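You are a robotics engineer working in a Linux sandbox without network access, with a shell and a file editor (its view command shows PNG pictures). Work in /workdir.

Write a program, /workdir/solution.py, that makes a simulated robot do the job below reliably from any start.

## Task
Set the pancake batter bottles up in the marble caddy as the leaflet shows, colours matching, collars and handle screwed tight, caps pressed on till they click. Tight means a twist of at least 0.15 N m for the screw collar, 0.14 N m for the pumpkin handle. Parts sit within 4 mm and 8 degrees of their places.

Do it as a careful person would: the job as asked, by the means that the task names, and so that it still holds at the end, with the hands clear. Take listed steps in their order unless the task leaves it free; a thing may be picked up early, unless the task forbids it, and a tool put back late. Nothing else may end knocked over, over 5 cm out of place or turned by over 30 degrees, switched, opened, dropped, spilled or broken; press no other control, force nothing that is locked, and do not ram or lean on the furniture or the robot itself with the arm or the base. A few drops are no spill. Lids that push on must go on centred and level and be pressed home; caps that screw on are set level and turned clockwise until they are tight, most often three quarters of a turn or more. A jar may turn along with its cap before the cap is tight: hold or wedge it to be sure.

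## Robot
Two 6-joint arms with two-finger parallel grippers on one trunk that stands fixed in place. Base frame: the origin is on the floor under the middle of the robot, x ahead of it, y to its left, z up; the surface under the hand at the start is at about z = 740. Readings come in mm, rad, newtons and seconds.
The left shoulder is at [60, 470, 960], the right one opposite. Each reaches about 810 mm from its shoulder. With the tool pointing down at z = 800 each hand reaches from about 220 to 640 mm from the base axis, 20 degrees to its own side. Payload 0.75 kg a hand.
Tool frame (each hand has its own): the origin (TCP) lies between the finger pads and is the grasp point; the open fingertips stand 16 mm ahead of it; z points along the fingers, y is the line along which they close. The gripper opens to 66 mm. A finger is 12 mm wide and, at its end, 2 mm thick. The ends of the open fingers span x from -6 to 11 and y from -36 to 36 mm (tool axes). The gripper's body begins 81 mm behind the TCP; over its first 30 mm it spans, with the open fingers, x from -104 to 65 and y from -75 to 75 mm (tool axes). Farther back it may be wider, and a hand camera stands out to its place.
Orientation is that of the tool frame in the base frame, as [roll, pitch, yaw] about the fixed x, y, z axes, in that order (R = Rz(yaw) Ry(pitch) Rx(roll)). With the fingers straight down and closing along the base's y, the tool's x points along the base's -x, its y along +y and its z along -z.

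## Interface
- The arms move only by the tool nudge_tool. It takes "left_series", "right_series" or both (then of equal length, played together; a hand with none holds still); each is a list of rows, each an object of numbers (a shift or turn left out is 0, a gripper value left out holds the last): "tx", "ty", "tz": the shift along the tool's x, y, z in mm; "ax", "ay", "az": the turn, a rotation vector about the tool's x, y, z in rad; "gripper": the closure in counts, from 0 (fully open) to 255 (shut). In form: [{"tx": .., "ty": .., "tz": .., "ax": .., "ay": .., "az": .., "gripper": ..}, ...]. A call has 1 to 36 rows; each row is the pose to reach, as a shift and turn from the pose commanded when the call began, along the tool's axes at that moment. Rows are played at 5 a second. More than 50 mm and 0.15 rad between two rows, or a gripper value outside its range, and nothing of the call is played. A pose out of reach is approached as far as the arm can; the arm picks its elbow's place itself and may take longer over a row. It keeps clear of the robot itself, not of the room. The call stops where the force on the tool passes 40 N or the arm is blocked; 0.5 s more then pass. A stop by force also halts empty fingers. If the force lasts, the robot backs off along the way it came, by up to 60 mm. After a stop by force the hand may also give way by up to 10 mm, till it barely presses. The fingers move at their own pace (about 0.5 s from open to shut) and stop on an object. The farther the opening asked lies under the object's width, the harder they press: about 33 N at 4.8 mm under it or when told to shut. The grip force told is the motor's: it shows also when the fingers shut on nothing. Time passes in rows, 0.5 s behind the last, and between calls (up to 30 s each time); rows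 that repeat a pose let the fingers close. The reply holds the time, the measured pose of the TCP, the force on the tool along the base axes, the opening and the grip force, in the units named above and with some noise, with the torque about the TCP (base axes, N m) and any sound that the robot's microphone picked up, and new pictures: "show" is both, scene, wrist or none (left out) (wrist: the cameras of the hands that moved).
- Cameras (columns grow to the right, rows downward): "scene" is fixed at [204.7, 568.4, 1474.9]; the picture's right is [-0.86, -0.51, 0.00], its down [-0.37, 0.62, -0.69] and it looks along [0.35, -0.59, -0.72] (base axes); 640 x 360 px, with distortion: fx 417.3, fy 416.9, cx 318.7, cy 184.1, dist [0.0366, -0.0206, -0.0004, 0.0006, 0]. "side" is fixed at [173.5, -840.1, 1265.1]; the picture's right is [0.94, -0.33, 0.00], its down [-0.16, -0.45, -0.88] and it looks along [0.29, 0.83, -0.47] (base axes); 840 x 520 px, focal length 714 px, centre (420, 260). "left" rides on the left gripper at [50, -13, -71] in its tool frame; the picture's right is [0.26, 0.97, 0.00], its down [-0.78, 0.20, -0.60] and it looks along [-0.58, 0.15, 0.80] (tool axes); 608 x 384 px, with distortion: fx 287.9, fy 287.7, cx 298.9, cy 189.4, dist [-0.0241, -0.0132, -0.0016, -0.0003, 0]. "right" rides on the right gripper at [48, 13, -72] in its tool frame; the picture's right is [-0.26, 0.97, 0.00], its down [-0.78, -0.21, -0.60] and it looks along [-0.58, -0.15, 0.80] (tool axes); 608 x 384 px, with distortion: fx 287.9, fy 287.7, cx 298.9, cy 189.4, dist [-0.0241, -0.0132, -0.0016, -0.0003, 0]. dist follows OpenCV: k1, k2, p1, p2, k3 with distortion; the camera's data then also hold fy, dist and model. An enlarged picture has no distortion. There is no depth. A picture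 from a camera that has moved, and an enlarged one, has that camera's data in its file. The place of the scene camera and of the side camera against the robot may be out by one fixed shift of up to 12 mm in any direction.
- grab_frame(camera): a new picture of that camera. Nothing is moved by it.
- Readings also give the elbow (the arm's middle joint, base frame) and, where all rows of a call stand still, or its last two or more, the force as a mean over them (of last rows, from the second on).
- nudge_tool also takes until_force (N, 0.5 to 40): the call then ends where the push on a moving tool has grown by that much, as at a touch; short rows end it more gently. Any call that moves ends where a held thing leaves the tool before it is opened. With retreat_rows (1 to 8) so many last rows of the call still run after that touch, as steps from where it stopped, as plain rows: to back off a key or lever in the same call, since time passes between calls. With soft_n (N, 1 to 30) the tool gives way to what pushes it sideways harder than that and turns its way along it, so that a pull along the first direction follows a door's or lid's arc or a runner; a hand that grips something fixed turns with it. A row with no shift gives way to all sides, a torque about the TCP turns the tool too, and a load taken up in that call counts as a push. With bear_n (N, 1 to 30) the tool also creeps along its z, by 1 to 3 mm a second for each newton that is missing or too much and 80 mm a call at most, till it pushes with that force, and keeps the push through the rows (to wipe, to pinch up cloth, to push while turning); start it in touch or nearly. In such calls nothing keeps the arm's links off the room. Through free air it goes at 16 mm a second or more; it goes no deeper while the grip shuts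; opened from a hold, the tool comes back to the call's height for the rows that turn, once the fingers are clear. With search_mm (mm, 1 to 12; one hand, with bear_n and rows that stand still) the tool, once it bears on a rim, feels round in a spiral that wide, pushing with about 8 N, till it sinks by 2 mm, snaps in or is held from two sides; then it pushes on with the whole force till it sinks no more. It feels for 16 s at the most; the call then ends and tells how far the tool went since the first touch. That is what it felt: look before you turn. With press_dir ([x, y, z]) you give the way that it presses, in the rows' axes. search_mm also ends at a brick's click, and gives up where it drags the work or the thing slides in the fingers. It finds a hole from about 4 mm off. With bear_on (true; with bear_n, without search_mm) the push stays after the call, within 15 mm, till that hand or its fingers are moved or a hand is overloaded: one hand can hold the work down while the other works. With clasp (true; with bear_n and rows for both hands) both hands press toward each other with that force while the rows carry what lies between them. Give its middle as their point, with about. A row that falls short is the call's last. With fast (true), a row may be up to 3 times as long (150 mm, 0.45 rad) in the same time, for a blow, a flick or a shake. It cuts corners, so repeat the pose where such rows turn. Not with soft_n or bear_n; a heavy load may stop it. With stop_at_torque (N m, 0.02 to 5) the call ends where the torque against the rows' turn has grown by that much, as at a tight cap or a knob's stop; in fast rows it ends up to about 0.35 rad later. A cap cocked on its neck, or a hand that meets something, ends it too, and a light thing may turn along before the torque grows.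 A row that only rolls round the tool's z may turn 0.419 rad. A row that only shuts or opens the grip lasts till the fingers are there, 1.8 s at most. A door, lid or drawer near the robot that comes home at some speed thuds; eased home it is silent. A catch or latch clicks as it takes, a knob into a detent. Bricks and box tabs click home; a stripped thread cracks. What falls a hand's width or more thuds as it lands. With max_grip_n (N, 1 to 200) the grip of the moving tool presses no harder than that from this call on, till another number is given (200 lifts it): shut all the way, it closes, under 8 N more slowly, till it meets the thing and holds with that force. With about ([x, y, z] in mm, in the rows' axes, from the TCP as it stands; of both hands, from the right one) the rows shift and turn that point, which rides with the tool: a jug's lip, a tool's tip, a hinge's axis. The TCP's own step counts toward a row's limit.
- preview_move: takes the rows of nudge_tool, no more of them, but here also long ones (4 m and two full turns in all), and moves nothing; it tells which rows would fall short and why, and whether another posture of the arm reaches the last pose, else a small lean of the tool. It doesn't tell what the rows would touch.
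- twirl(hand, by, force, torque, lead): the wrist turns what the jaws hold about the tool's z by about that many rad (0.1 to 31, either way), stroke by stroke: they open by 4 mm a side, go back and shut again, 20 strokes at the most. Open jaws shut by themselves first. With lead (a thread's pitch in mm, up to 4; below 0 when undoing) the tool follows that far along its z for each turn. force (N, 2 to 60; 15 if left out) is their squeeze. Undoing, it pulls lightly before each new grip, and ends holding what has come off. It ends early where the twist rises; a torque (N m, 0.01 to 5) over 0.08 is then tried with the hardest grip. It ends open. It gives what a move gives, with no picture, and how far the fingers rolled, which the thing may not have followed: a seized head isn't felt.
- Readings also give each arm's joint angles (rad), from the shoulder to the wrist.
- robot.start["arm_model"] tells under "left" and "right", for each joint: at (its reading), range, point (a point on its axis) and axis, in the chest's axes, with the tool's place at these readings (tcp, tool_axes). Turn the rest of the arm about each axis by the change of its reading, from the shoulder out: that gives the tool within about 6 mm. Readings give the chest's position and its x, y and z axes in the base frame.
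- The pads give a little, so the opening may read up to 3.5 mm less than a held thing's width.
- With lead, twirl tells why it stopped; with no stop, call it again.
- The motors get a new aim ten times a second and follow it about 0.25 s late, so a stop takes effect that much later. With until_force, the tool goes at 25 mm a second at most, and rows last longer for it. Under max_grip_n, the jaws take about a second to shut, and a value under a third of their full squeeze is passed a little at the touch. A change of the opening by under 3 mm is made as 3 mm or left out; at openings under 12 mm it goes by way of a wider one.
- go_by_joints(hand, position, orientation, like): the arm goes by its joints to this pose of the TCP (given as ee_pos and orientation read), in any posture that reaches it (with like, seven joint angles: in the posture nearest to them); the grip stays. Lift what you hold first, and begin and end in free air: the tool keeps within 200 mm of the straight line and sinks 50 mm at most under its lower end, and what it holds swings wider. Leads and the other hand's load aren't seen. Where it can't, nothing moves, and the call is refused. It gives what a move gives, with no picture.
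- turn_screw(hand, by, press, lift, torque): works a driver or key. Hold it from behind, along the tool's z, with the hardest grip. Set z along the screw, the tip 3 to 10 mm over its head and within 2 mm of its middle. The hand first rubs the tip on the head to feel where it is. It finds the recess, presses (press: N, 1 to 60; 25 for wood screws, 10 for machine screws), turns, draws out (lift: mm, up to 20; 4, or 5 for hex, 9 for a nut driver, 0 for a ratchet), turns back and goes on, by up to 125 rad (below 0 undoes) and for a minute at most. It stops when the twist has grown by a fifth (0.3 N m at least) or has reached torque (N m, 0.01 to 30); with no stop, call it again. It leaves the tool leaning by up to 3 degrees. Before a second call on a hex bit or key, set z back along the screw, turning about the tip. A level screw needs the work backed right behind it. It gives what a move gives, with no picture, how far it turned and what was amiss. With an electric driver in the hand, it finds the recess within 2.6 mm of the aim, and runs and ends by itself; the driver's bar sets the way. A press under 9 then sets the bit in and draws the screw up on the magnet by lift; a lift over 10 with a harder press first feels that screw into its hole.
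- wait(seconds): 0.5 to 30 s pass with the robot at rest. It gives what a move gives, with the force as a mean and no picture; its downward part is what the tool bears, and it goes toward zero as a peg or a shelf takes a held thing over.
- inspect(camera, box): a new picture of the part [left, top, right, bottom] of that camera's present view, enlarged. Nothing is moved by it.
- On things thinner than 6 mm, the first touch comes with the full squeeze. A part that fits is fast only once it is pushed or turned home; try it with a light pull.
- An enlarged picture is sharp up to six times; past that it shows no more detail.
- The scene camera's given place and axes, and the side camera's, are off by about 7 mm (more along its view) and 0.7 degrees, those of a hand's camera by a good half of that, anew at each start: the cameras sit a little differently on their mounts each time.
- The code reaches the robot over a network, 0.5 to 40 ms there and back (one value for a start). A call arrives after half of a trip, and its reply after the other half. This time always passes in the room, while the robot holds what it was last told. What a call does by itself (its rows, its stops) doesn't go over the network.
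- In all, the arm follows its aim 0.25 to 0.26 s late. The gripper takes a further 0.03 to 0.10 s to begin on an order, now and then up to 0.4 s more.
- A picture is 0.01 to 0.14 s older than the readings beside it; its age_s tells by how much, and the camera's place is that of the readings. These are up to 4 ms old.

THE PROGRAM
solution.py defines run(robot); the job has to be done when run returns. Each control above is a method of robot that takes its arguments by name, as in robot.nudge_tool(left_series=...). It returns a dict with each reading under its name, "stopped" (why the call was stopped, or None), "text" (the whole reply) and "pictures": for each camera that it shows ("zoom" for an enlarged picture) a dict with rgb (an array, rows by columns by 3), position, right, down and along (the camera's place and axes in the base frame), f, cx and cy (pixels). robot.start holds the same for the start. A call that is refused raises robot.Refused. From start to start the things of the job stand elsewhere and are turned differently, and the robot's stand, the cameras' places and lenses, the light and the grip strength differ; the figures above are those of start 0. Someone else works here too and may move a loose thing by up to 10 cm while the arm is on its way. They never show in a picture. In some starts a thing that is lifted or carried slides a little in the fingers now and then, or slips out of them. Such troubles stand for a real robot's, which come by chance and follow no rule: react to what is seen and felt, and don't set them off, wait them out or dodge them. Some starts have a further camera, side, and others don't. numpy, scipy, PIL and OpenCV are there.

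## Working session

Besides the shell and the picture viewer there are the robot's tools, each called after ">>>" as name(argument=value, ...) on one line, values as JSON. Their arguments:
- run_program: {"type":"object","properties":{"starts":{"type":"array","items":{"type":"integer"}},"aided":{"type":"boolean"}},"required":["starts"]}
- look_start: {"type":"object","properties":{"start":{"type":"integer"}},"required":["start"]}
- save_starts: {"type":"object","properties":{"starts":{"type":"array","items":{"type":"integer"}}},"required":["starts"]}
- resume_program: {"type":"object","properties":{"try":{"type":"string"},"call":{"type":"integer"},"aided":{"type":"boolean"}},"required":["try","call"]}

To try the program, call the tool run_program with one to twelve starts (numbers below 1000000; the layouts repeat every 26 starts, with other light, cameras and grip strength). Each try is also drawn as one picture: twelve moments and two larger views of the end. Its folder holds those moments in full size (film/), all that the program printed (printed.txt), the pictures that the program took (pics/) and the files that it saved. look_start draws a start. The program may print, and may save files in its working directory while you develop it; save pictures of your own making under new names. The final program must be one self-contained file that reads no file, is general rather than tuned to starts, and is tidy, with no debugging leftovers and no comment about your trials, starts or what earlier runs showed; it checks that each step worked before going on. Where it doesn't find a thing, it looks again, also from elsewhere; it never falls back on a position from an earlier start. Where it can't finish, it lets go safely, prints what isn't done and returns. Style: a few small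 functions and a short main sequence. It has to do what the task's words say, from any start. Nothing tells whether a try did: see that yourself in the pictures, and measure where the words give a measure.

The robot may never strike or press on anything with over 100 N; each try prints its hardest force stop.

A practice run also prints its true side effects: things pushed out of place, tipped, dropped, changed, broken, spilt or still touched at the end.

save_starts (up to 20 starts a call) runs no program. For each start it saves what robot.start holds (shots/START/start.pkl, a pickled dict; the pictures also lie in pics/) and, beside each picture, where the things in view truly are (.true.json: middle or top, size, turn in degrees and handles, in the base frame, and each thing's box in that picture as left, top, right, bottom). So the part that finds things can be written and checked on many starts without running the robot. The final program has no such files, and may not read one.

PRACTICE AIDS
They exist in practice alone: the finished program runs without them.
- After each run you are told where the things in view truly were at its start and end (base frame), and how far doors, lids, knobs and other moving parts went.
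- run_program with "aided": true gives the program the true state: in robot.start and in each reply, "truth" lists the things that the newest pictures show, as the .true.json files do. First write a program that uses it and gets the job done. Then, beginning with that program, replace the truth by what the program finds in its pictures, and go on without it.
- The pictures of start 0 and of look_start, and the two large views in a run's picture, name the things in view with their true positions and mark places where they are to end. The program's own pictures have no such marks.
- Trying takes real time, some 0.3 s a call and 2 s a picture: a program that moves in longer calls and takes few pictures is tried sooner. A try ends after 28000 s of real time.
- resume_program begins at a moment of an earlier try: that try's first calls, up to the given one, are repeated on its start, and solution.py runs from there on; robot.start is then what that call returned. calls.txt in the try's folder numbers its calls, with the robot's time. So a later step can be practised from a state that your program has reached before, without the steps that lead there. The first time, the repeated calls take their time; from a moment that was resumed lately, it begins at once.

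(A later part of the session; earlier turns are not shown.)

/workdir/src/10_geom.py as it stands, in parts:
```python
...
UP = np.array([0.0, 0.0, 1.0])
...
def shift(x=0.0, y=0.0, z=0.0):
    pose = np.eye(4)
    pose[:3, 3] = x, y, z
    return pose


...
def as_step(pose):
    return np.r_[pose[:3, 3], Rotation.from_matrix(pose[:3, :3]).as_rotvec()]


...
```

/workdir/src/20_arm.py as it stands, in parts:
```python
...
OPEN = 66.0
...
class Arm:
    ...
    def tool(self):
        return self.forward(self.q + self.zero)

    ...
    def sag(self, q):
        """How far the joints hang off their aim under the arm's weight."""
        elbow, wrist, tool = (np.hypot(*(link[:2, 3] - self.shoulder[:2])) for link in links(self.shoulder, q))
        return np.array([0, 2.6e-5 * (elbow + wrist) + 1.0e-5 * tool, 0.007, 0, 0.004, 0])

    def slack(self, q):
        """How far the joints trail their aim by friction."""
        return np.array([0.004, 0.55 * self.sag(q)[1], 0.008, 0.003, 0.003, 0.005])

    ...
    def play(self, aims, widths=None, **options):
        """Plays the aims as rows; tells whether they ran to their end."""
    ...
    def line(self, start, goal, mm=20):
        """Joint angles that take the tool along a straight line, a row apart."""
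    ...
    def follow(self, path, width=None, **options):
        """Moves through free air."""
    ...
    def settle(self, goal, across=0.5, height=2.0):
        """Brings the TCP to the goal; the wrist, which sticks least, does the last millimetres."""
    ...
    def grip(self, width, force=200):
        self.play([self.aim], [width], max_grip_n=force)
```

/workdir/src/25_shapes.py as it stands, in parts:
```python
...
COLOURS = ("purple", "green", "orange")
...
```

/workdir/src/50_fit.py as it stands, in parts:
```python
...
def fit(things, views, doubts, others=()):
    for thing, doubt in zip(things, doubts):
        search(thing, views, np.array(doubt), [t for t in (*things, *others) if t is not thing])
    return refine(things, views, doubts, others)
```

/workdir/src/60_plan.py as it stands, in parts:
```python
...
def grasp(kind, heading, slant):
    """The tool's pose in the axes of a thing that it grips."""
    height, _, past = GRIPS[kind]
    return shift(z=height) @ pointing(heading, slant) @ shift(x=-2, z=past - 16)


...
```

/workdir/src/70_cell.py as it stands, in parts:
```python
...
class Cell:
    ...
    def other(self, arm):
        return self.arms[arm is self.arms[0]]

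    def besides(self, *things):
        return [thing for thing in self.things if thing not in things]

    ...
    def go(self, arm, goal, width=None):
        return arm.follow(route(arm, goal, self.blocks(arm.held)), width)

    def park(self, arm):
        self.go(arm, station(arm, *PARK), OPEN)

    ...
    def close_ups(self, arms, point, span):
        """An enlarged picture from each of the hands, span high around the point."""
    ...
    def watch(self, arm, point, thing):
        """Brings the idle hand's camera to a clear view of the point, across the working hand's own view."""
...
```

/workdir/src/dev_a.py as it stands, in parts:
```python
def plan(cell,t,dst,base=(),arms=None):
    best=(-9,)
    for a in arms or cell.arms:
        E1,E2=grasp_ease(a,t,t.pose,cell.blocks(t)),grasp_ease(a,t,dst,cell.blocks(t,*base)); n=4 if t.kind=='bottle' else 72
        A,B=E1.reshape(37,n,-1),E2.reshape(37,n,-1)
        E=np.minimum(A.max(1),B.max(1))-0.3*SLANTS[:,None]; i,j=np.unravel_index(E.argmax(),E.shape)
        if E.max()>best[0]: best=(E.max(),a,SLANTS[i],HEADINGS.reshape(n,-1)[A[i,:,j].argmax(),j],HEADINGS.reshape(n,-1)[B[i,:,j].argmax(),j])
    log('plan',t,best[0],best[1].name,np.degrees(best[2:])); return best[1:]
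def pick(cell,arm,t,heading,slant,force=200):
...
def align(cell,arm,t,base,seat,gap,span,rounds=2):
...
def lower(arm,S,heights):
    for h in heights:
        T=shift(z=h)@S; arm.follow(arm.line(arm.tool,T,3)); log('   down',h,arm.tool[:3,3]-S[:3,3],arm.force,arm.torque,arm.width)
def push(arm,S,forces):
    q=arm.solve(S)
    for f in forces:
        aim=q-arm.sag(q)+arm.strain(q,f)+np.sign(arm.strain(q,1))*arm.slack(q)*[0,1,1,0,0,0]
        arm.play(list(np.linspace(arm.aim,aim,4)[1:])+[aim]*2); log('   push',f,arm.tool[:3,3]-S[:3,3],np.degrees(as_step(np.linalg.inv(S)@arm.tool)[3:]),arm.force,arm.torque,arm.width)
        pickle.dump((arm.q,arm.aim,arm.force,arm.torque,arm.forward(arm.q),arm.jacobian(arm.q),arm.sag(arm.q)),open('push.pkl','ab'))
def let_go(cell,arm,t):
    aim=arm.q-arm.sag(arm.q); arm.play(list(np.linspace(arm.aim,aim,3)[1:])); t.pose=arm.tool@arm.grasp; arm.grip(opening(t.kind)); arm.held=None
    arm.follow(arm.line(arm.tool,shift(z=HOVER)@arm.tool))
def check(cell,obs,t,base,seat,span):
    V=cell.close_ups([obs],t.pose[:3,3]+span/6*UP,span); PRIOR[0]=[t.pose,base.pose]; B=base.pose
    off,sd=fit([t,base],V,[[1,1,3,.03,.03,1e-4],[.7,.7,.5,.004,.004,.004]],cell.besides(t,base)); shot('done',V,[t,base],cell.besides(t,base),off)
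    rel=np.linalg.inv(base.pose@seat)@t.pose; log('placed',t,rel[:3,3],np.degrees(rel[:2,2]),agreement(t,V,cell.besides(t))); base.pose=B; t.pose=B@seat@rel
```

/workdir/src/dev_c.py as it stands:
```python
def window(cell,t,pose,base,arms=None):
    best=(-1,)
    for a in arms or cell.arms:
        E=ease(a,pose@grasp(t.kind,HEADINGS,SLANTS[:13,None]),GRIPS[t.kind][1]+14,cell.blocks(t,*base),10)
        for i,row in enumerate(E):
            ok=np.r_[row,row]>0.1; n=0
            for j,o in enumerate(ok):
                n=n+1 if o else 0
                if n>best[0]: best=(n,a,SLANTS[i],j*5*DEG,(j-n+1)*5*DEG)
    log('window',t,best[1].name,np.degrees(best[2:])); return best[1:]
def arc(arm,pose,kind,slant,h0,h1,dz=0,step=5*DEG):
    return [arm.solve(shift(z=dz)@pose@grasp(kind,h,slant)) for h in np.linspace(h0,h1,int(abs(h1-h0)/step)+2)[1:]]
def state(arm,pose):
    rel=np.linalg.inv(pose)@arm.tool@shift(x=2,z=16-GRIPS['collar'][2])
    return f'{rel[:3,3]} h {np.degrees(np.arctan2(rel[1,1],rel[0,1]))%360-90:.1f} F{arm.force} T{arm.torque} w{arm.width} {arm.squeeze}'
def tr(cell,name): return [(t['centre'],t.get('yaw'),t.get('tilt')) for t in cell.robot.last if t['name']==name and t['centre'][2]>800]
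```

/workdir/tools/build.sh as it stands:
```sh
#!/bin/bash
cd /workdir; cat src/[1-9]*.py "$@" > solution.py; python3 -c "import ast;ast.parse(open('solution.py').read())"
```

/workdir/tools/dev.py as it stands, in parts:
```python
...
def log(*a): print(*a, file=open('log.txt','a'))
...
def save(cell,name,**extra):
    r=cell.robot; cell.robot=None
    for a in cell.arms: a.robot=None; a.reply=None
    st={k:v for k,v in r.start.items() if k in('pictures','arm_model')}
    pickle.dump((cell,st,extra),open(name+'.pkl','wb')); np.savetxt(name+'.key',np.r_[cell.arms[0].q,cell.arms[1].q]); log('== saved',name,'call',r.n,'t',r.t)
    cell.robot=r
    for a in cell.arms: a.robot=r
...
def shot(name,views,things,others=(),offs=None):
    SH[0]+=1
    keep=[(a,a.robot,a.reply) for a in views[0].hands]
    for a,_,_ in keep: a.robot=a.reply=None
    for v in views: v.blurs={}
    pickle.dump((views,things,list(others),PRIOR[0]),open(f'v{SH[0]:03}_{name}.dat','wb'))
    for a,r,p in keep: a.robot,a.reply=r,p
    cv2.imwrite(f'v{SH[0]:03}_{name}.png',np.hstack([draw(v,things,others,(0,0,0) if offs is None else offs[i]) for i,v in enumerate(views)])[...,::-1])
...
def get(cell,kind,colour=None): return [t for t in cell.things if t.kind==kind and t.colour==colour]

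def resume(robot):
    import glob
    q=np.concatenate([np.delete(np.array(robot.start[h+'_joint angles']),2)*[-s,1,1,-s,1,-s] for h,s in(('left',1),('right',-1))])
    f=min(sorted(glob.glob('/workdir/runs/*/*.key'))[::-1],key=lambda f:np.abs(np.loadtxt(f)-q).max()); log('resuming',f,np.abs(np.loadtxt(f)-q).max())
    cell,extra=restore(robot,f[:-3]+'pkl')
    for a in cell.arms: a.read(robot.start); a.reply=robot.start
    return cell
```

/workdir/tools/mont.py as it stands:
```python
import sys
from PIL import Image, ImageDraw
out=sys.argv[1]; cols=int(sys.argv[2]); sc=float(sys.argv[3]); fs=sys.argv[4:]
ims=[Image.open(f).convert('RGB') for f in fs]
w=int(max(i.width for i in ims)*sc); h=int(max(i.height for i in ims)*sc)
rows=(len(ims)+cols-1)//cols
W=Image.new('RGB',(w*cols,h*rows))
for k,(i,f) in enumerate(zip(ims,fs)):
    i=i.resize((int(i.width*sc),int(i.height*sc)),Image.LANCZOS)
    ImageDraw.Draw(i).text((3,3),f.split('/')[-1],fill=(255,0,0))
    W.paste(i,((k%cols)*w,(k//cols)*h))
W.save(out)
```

```bash
cd /workdir
cat > src/dev_d.py <<'E'
def allt(cell,name): return [(t['centre'],t.get('yaw'),t.get('tilt')) for t in cell.robot.last if t['name']==name]
def run(robot):
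    cell=resume(robot); cad=cell.things[0]; c='green'
    b=get(cell,'bottle',c)[0]; col=get(cell,'collar',c)[0]; col.pose=b.pose@shift(z=88); n=get(cell,'nozzle')[COLOURS.index(c)]; arm=cell.arms[1]
    arm.follow(arm.line(arm.tool,shift(z=50)@arm.tool))
    t=get(cell,'cap',c)[0]; seat=shift(z=124)
    arm,slant,h0,h1=plan(cell,t,b.pose@seat,[b,n,col]); obs=cell.other(arm)
    cell.park(obs); pick(cell,arm,t,h0,slant)
    cell.go(arm,shift(z=26)@b.pose@seat@grasp('cap',h1,slant)); t.pose=arm.tool@arm.grasp
    cell.watch(obs,(b.pose@seat)[:3,3]+15*UP,n)
    S=align(cell,arm,t,n,shift(z=22),21,80); save(cell,'cap_over',S=S)
    lower(arm,S,[15,10,5,0])
    for f in (0,3,6,9,12,15,18,22,26):
        push(arm,S,[f]); V=cell.close_ups([obs],(b.pose@seat)[:3,3]+5*UP,70); t.pose=arm.tool@arm.grasp; shot('push',V,[t,n]); log(tr(cell,'nozzle cap'),tr(cell,'piping nozzle'))
    let_go(cell,arm,t); check(cell,obs,t,n,shift(z=22),60); log(tr(cell,'nozzle cap')); cell.park(obs); cell.park(arm); save(cell,'cap_on')
    t=get(cell,'handle')[0]; seat=shift(z=35)
    arm,slant,h0,h1=plan(cell,t,cad.pose@seat,[cad]); obs=cell.other(arm)
    G=grasp(t.kind,h0,slant); cell.go(arm,shift(z=40)@t.pose@G,OPEN); pt=(t.pose@G)[:3,3]; cell.watch(obs,pt,t); V=cell.close_ups([arm,obs],pt,130); P=t.pose
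    fit([t],V,[[2,2,2,.02,.02,1e-4]],cell.besides(t)); shot('handle',V,[t]); log(as_step(np.linalg.inv(P)@t.pose),allt(cell,'pumpkin handle')); cell.park(obs)
    T=t.pose@G; arm.follow(arm.line(arm.tool,T,5)); arm.settle(T,1.0,1.2); arm.grip(0); log('gripped',arm.width,arm.squeeze); arm.held,arm.grasp=t,np.linalg.inv(arm.tool)@t.pose
    arm.follow(arm.line(arm.tool,shift(z=60)@T,5),show='wrist'); log(arm.width,arm.force,allt(cell,'pumpkin handle'))
    arm.follow(arm.line(arm.tool,shift(z=190)@T,10),show='wrist'); log(arm.width,arm.force,allt(cell,'pumpkin handle')); save(cell,'h_up')
    for f in (20,12,8,5,3,2,1):
        arm.play([arm.aim]*6,[0]*6,max_grip_n=f,show='both'); log(f,arm.width,arm.squeeze,allt(cell,'pumpkin handle'))
E
tools/build.sh tools/dev.py src/dev_a.py src/dev_c.py src/dev_d.py; python -c "import solution"
```

```text
(no output)
```

>>> resume_program(try="015_start7", call=463, aided=true)

```text
start 7: the program ran to its end; ended at 809 s after 75 calls; force stops 0; side effects: pb handle is still touched; picture: runs/016_start7/film.png
truly, at the start (base frame, mm): batter bottle middle [446.0, 340.0, 795.0], turned 124.0 degrees; piping nozzle middle [647.0, -312.0, 759.0], turned 172.0 degrees; batter bottle middle [569.0, 241.0, 795.0], turned 162.0 degrees; piping nozzle middle [408.0, -210.0, 759.0], turned -136.0 degrees; batter bottle middle [639.0, 262.0, 795.0], turned -90.0 degrees; piping nozzle middle [648.0, -169.0, 759.0], turned 77.0 degrees; screw collar middle [475.0, -321.0, 750.0], turned 16.0 degrees; nozzle cap middle [560.0, -176.0, 751.0], turned -46.0 degrees; screw collar middle [302.0, -161.0, 750.0], turned -178.0 degrees; nozzle cap middle [396.0, -20.0, 751.0], turned -91.0 degrees; screw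 collar middle [504.0, -119.0, 750.0], turned 87.0 degrees; nozzle cap middle [562.0, -300.0, 751.0], turned 128.0 degrees; pumpkin handle middle [385.0, 160.0, 755.0], turned 2.0 degrees; marble caddy middle [540.0, 40.0, 765.0], turned -90.0 degrees; sugar pumpkin middle [430.0, 490.0, 769.0], turned -90.0 degrees; handle rest middle [650.0, 340.0, 760.0], turned -90.0 degrees
truly, at the end (base frame, mm): batter bottle middle [511.0, 90.0, 803.0], turned -1.0 degrees; piping nozzle middle [599.0, 40.0, 869.0], turned -174.0 degrees; batter bottle middle [511.0, -10.0, 803.0], turned 180.0 degrees; piping nozzle middle [511.0, -10.0, 869.0], turned -61.0 degrees; batter bottle middle [598.0, 40.0, 803.0], turned -90.0 degrees; piping nozzle middle [511.0, 90.0, 869.0], turned 75.0 degrees; screw collar middle [475.0, -321.0, 750.0], turned 16.0 degrees; nozzle cap middle [560.0, -176.0, 751.0], turned -46.0 degrees; screw collar middle [511.0, -10.0, 846.0], turned -109.0 degrees; nozzle cap middle [511.0, -10.0, 887.0], turned -22.0 degrees; screw collar middle [504.0, -119.0, 750.0], turned 87.0 degrees; nozzle cap middle [562.0, -300.0, 751.0], turned 128.0 degrees; pumpkin handle middle [385.0, 91.0, 888.0], turned 21.0 degrees; marble caddy middle [540.0, 40.0, 765.0], turned -90.0 degrees; handle rest middle [650.0, 340.0, 760.0], turned -90.0 degrees; leaflet middle [797.0, 36.0, 873.0], turned -92.0 degrees
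```

```bash
cd /workdir && cut -c1-190 runs/016_start7/log.txt; ls runs/016_start7/*.png; python tools/mont.py tmp/m.png 2 0.6 runs/016_start7/v003_align.png runs/016_start7/v004_push.png runs/016_start7/v012_push.png runs/016_start7/v013_done.png runs/016_start7/v014_handle.png; grep -i -E "click|sound|heard" runs/016_start7/texts.txt | head
```

```text
resuming /workdir/runs/015_start7/c_tight.key 0.009229774179410732
plan green cap 0.462444966125365 right [25. 60. 45.]
hover look green cap [0.57] [0.61] [ 0.47 -0.13  0.25  0.   -0.   -0.  ] [0.63 0.64 0.43]
at grasp [0.04 0.96 1.14] [-2.2 -2.7  0.9]
gripped 14.8 32.8 [0.73 1.66 1.15]
lifted 14.8 [ 1.1  1.8 -1.4] [ 0.35 -0.1  46.5 ]
align green cap inhand [-1.28  1.65  0.33  0.49  1.25  0.01] base [ 1.13  1.18  0.16 -0.25 -0.02 -0.07] off [ 0.09 -0.05  0.01 -0.11 -0.13 -0.03] 
      rel [-0.52 -1.86 24.13] [ 1.31 -0.37] [0.56] [0.6]
   settled [-0.25 -0.1  18.83]
align green cap inhand [-0.12  0.12  0.34 -0.44  0.17 -0.  ] base [ 0.44  0.65  0.14 -0.39  0.17  0.21] off [ 0.06 -0.01 -0.14 -0.15 -0.15  0.06] 
      rel [-0.39 -0.07 19.01] [0.17 0.09] [0.56] [0.53]
   settled [-0.35 -0.07 19.02]
== saved cap_over call 20 t 732.8
   down 15 [-0.41 -0.35 13.11] [-2.3 -1.7 -0.3] [ 0.04 -0.01  0.01] 14.8
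   down 10 [ 0.86  0.27 13.64] [-1.1 -0.8  0.9] [-0.05  0.02 -0.01] 14.8
   down 5 [1.25 2.5  6.04] [-0.7 -0.8  5.1] [-0.07  0.05 -0.02] 14.8
   down 0 [1.42 2.83 5.66] [-0.5 -0.2  8.5] [-0.07  0.04  0.01] 14.8
   push 0 [1.12 1.65 5.38] [ 0.01 -1.04 -0.17] [ 0.3 -0.3 10.6] [-0.01  0.03  0.01] 14.8
[([512.0, -8.0, 888.0], -16.0, 2)] [([599.0, 40.0, 869.0], -174.0, 0), ([512.0, -9.0, 869.0], -62.0, 1), ([511.0, 90.0, 869.0], 75.0, 0)]
   push 3 [0.97 0.02 5.37] [ 0.13 -0.52 -0.26] [-1.5 -1.   9.6] [ 0.04 -0.04  0.03] 14.8
[([512.0, -10.0, 888.0], -16.0, 1)] [([599.0, 40.0, 869.0], -174.0, 0), ([512.0, -10.0, 869.0], -62.0, 0), ([511.0, 90.0, 869.0], 75.0, 0)]
   push 6 [0.96 0.03 5.17] [ 0.1  -0.63 -0.16] [-1.1  0.2 14.4] [ 0.05 -0.04  0.03] 14.8
[([512.0, -10.0, 888.0], -16.0, 1)] [([599.0, 40.0, 869.0], -174.0, 0), ([512.0, -10.0, 869.0], -62.0, 0), ([511.0, 90.0, 869.0], 75.0, 0)]
   ! 34 nudge_tool None ['heard: snap']
   push 9 [ 0.48 -0.32  4.44] [ 0.08 -0.14 -0.16] [ 0.4 -1.5 15.3] [ 0.14 -0.08 -0.04] 14.8
[([512.0, -10.0, 887.0], -16.0, 1)] [([599.0, 40.0, 869.0], -174.0, 0), ([512.0, -10.0, 869.0], -62.0, 0), ([511.0, 90.0, 869.0], 75.0, 0)]
   push 12 [-0.02 -0.8   4.54] [ 0.07 -0.24 -0.16] [ 1.4  1.7 18.6] [ 0.14 -0.17  0.04] 14.8
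[([511.0, -10.0, 887.0], -16.0, 1)] [([599.0, 40.0, 869.0], -174.0, 0), ([511.0, -10.0, 869.0], -62.0, 0), ([511.0, 90.0, 869.0], 75.0, 0)]
   push 15 [-0.32 -0.73  4.42] [-0.02 -0.02 -0.15] [ 2.7  4.1 21.2] [ 0.04 -0.03  0.04] 14.8
[([511.0, -10.0, 887.0], -16.0, 1)] [([599.0, 40.0, 869.0], -174.0, 0), ([511.0, -10.0, 869.0], -62.0, 0), ([511.0, 90.0, 869.0], 75.0, 0)]
   push 18 [-0.6  -1.23  4.24] [ 0.17  0.14 -0.17] [ 3.2  2.  22.6] [ 0.02 -0.1   0.04] 14.5
[([510.0, -11.0, 887.0], -16.0, 1)] [([599.0, 40.0, 869.0], -174.0, 0), ([511.0, -11.0, 869.0], -62.0, 0), ([511.0, 90.0, 869.0], 75.0, 0)]
   push 22 [-1.77 -2.7   0.02] [ 0.13  0.69 -0.27] [ 3.6  4.1 25.3] [ 0.2  -0.14  0.01] 14.5
[([510.0, -12.0, 887.0], -22.0, 1)] [([599.0, 40.0, 869.0], -174.0, 0), ([510.0, -12.0, 869.0], -61.0, 1), ([511.0, 90.0, 869.0], 75.0, 0)]
   push 26 [-2.74 -4.06 -0.72] [ 0.18  1.33 -0.18] [ 2.5  2.6 27.3] [ 0.31 -0.22  0.02] 13.9
[([509.0, -13.0, 887.0], -22.0, 2)] [([599.0, 40.0, 869.0], -174.0, 0), ([509.0, -13.0, 869.0], -61.0, 1), ([511.0, 90.0, 869.0], 75.0, 0)]
placed green cap [ 0.19 -0.61  4.21] [-0.13  1.66] [0.63]
[([511.0, -10.0, 887.0], -22.0, 0)]
== saved cap_on call 58 t 772.5
plan handle 0.41944515917865394 left [ 80.   0. 270.]
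[ 1.53  0.98  0.99  0.01 -0.01 -0.  ] [([385.0, 160.0, 755.0], 2.0, 85)]
gripped 39.7 33.2
39.7 [-0.1 -0.1 -1.6] [([385.0, 161.0, 814.0], 2.0, 86)]
39.7 [-0.6  0.2 -2.5] [([384.0, 159.0, 944.0], 2.0, 85)]
== saved h_up call 68 t 796.9
20 39.7 20.9 [([385.0, 158.0, 944.0], 2.0, 85)]
12 40.0 13.7 [([385.0, 158.0, 945.0], 2.0, 85)]
8 40.3 6.5 [([383.0, 150.0, 917.0], 11.0, 58)]
5 40.3 7.4 [([383.0, 149.0, 918.0], 11.0, 58)]
3 40.0 2.1 [([385.0, 91.0, 887.0], 21.0, 4)]
2 40.0 1.7 [([385.0, 91.0, 887.0], 21.0, 4)]
1 40.0 2.5 [([385.0, 91.0, 888.0], 21.0, 4)]
runs/016_start7/film.png
runs/016_start7/v001_hover.png
runs/016_start7/v002_align.png
runs/016_start7/v003_align.png
runs/016_start7/v004_push.png
runs/016_start7/v005_push.png
runs/016_start7/v006_push.png
runs/016_start7/v007_push.png
runs/016_start7/v008_push.png
runs/016_start7/v009_push.png
runs/016_start7/v010_push.png
runs/016_start7/v011_push.png
runs/016_start7/v012_push.png
runs/016_start7/v013_done.png
runs/016_start7/v014_handle.png
heard: snap
```

View /workdir/tmp/m.png

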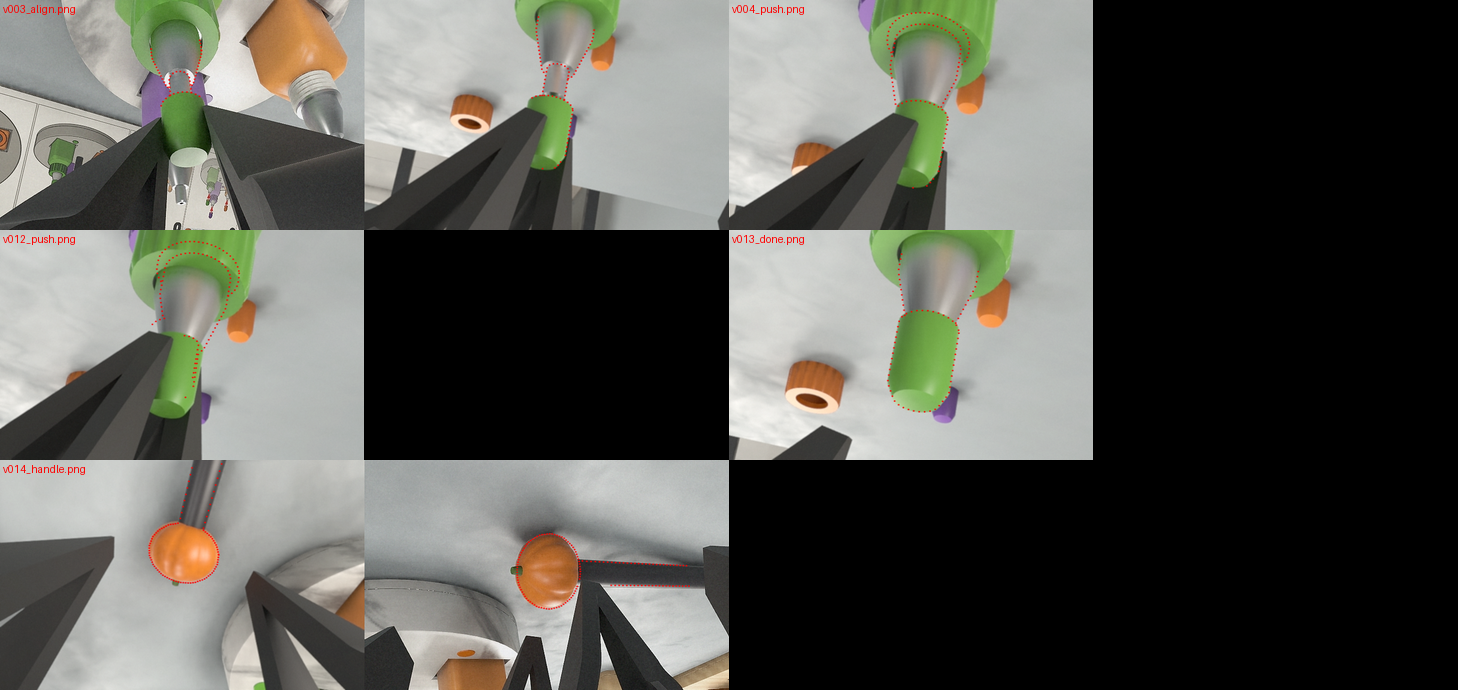

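```bash
cd /workdir
cat > src/dev_d.py <<'E'
def run(robot):
    cell=resume(robot); arm=cell.arms[1]; log([k for k in robot.start])
    arm.follow(arm.line(arm.tool,shift(z=40)@arm.tool)); arm.play([arm.q-arm.sag(arm.q)])
    log(arm.q,arm.slack(arm.q)*1e3)
    for j,st,n in((3,1.5,7),(4,1.,7),(5,2,7),(1,3,8),(2,2,8),(0,1.2,7)):
        a0,q0=arm.aim.copy(),arm.q.copy(); A=[];Q=[]
        for k in list(range(1,n+1))+list(range(n-1,-n-1,-1))+list(range(-n+1,n+1))+[0]:
            a=a0.copy(); a[j]+=k*st*1e-3; arm.play([a]); A.append(k*st); Q.append((arm.q-q0)*1e3)
        Q=np.array(Q); log('joint',j,'others',np.ptp(Q,axis=0)); log(' '.join(f'{a:.0f}:{q:.1f}' for a,q in zip(A,Q[:,j])))
E
tools/build.sh tools/dev.py src/dev_a.py src/dev_c.py src/dev_d.py; python -c "import solution"
```

```text
(no output)
```

>>> resume_program(try="016_start7", call=483, aided=true)

```text
start 7: the program ran to its end; ended at 898 s after 228 calls; force stops 0; side effects: pb cap green is still touched; picture: runs/017_start7/film.png
truly, at the start (base frame, mm): batter bottle middle [446.0, 340.0, 795.0], turned 124.0 degrees; piping nozzle middle [647.0, -312.0, 759.0], turned 172.0 degrees; batter bottle middle [569.0, 241.0, 795.0], turned 162.0 degrees; piping nozzle middle [408.0, -210.0, 759.0], turned -136.0 degrees; batter bottle middle [639.0, 262.0, 795.0], turned -90.0 degrees; piping nozzle middle [648.0, -169.0, 759.0], turned 77.0 degrees; screw collar middle [475.0, -321.0, 750.0], turned 16.0 degrees; nozzle cap middle [560.0, -176.0, 751.0], turned -46.0 degrees; screw collar middle [302.0, -161.0, 750.0], turned -178.0 degrees; nozzle cap middle [396.0, -20.0, 751.0], turned -91.0 degrees; screw collar middle [504.0, -119.0, 750.0], turned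 87.0 degrees; nozzle cap middle [562.0, -300.0, 751.0], turned 128.0 degrees; pumpkin handle middle [385.0, 160.0, 755.0], turned 2.0 degrees; marble caddy middle [540.0, 40.0, 765.0], turned -90.0 degrees; sugar pumpkin middle [430.0, 490.0, 769.0], turned -90.0 degrees; handle rest middle [650.0, 340.0, 760.0], turned -90.0 degrees
truly, at the end (base frame, mm): batter bottle middle [511.0, 90.0, 803.0], turned -1.0 degrees; piping nozzle middle [599.0, 40.0, 869.0], turned -174.0 degrees; batter bottle middle [511.0, -10.0, 803.0], turned 177.0 degrees; piping nozzle middle [512.0, -10.0, 869.0], turned -63.0 degrees; batter bottle middle [598.0, 40.0, 803.0], turned -90.0 degrees; piping nozzle middle [511.0, 90.0, 869.0], turned 75.0 degrees; screw collar middle [475.0, -321.0, 750.0], turned 16.0 degrees; nozzle cap middle [560.0, -176.0, 751.0], turned -46.0 degrees; screw collar middle [511.0, -10.0, 846.0], turned -111.0 degrees; nozzle cap middle [510.0, -6.0, 946.0], turned -17.0 degrees; screw collar middle [504.0, -119.0, 750.0], turned 87.0 degrees; nozzle cap middle [562.0, -300.0, 751.0], turned 128.0 degrees; pumpkin handle middle [385.0, 160.0, 755.0], turned 2.0 degrees; marble caddy middle [540.0, 40.0, 765.0], turned -90.0 degrees; leaflet middle [797.0, 36.0, 873.0], turned -92.0 degrees; handle rest middle [650.0, 340.0, 760.0], turned -90.0 degrees
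```

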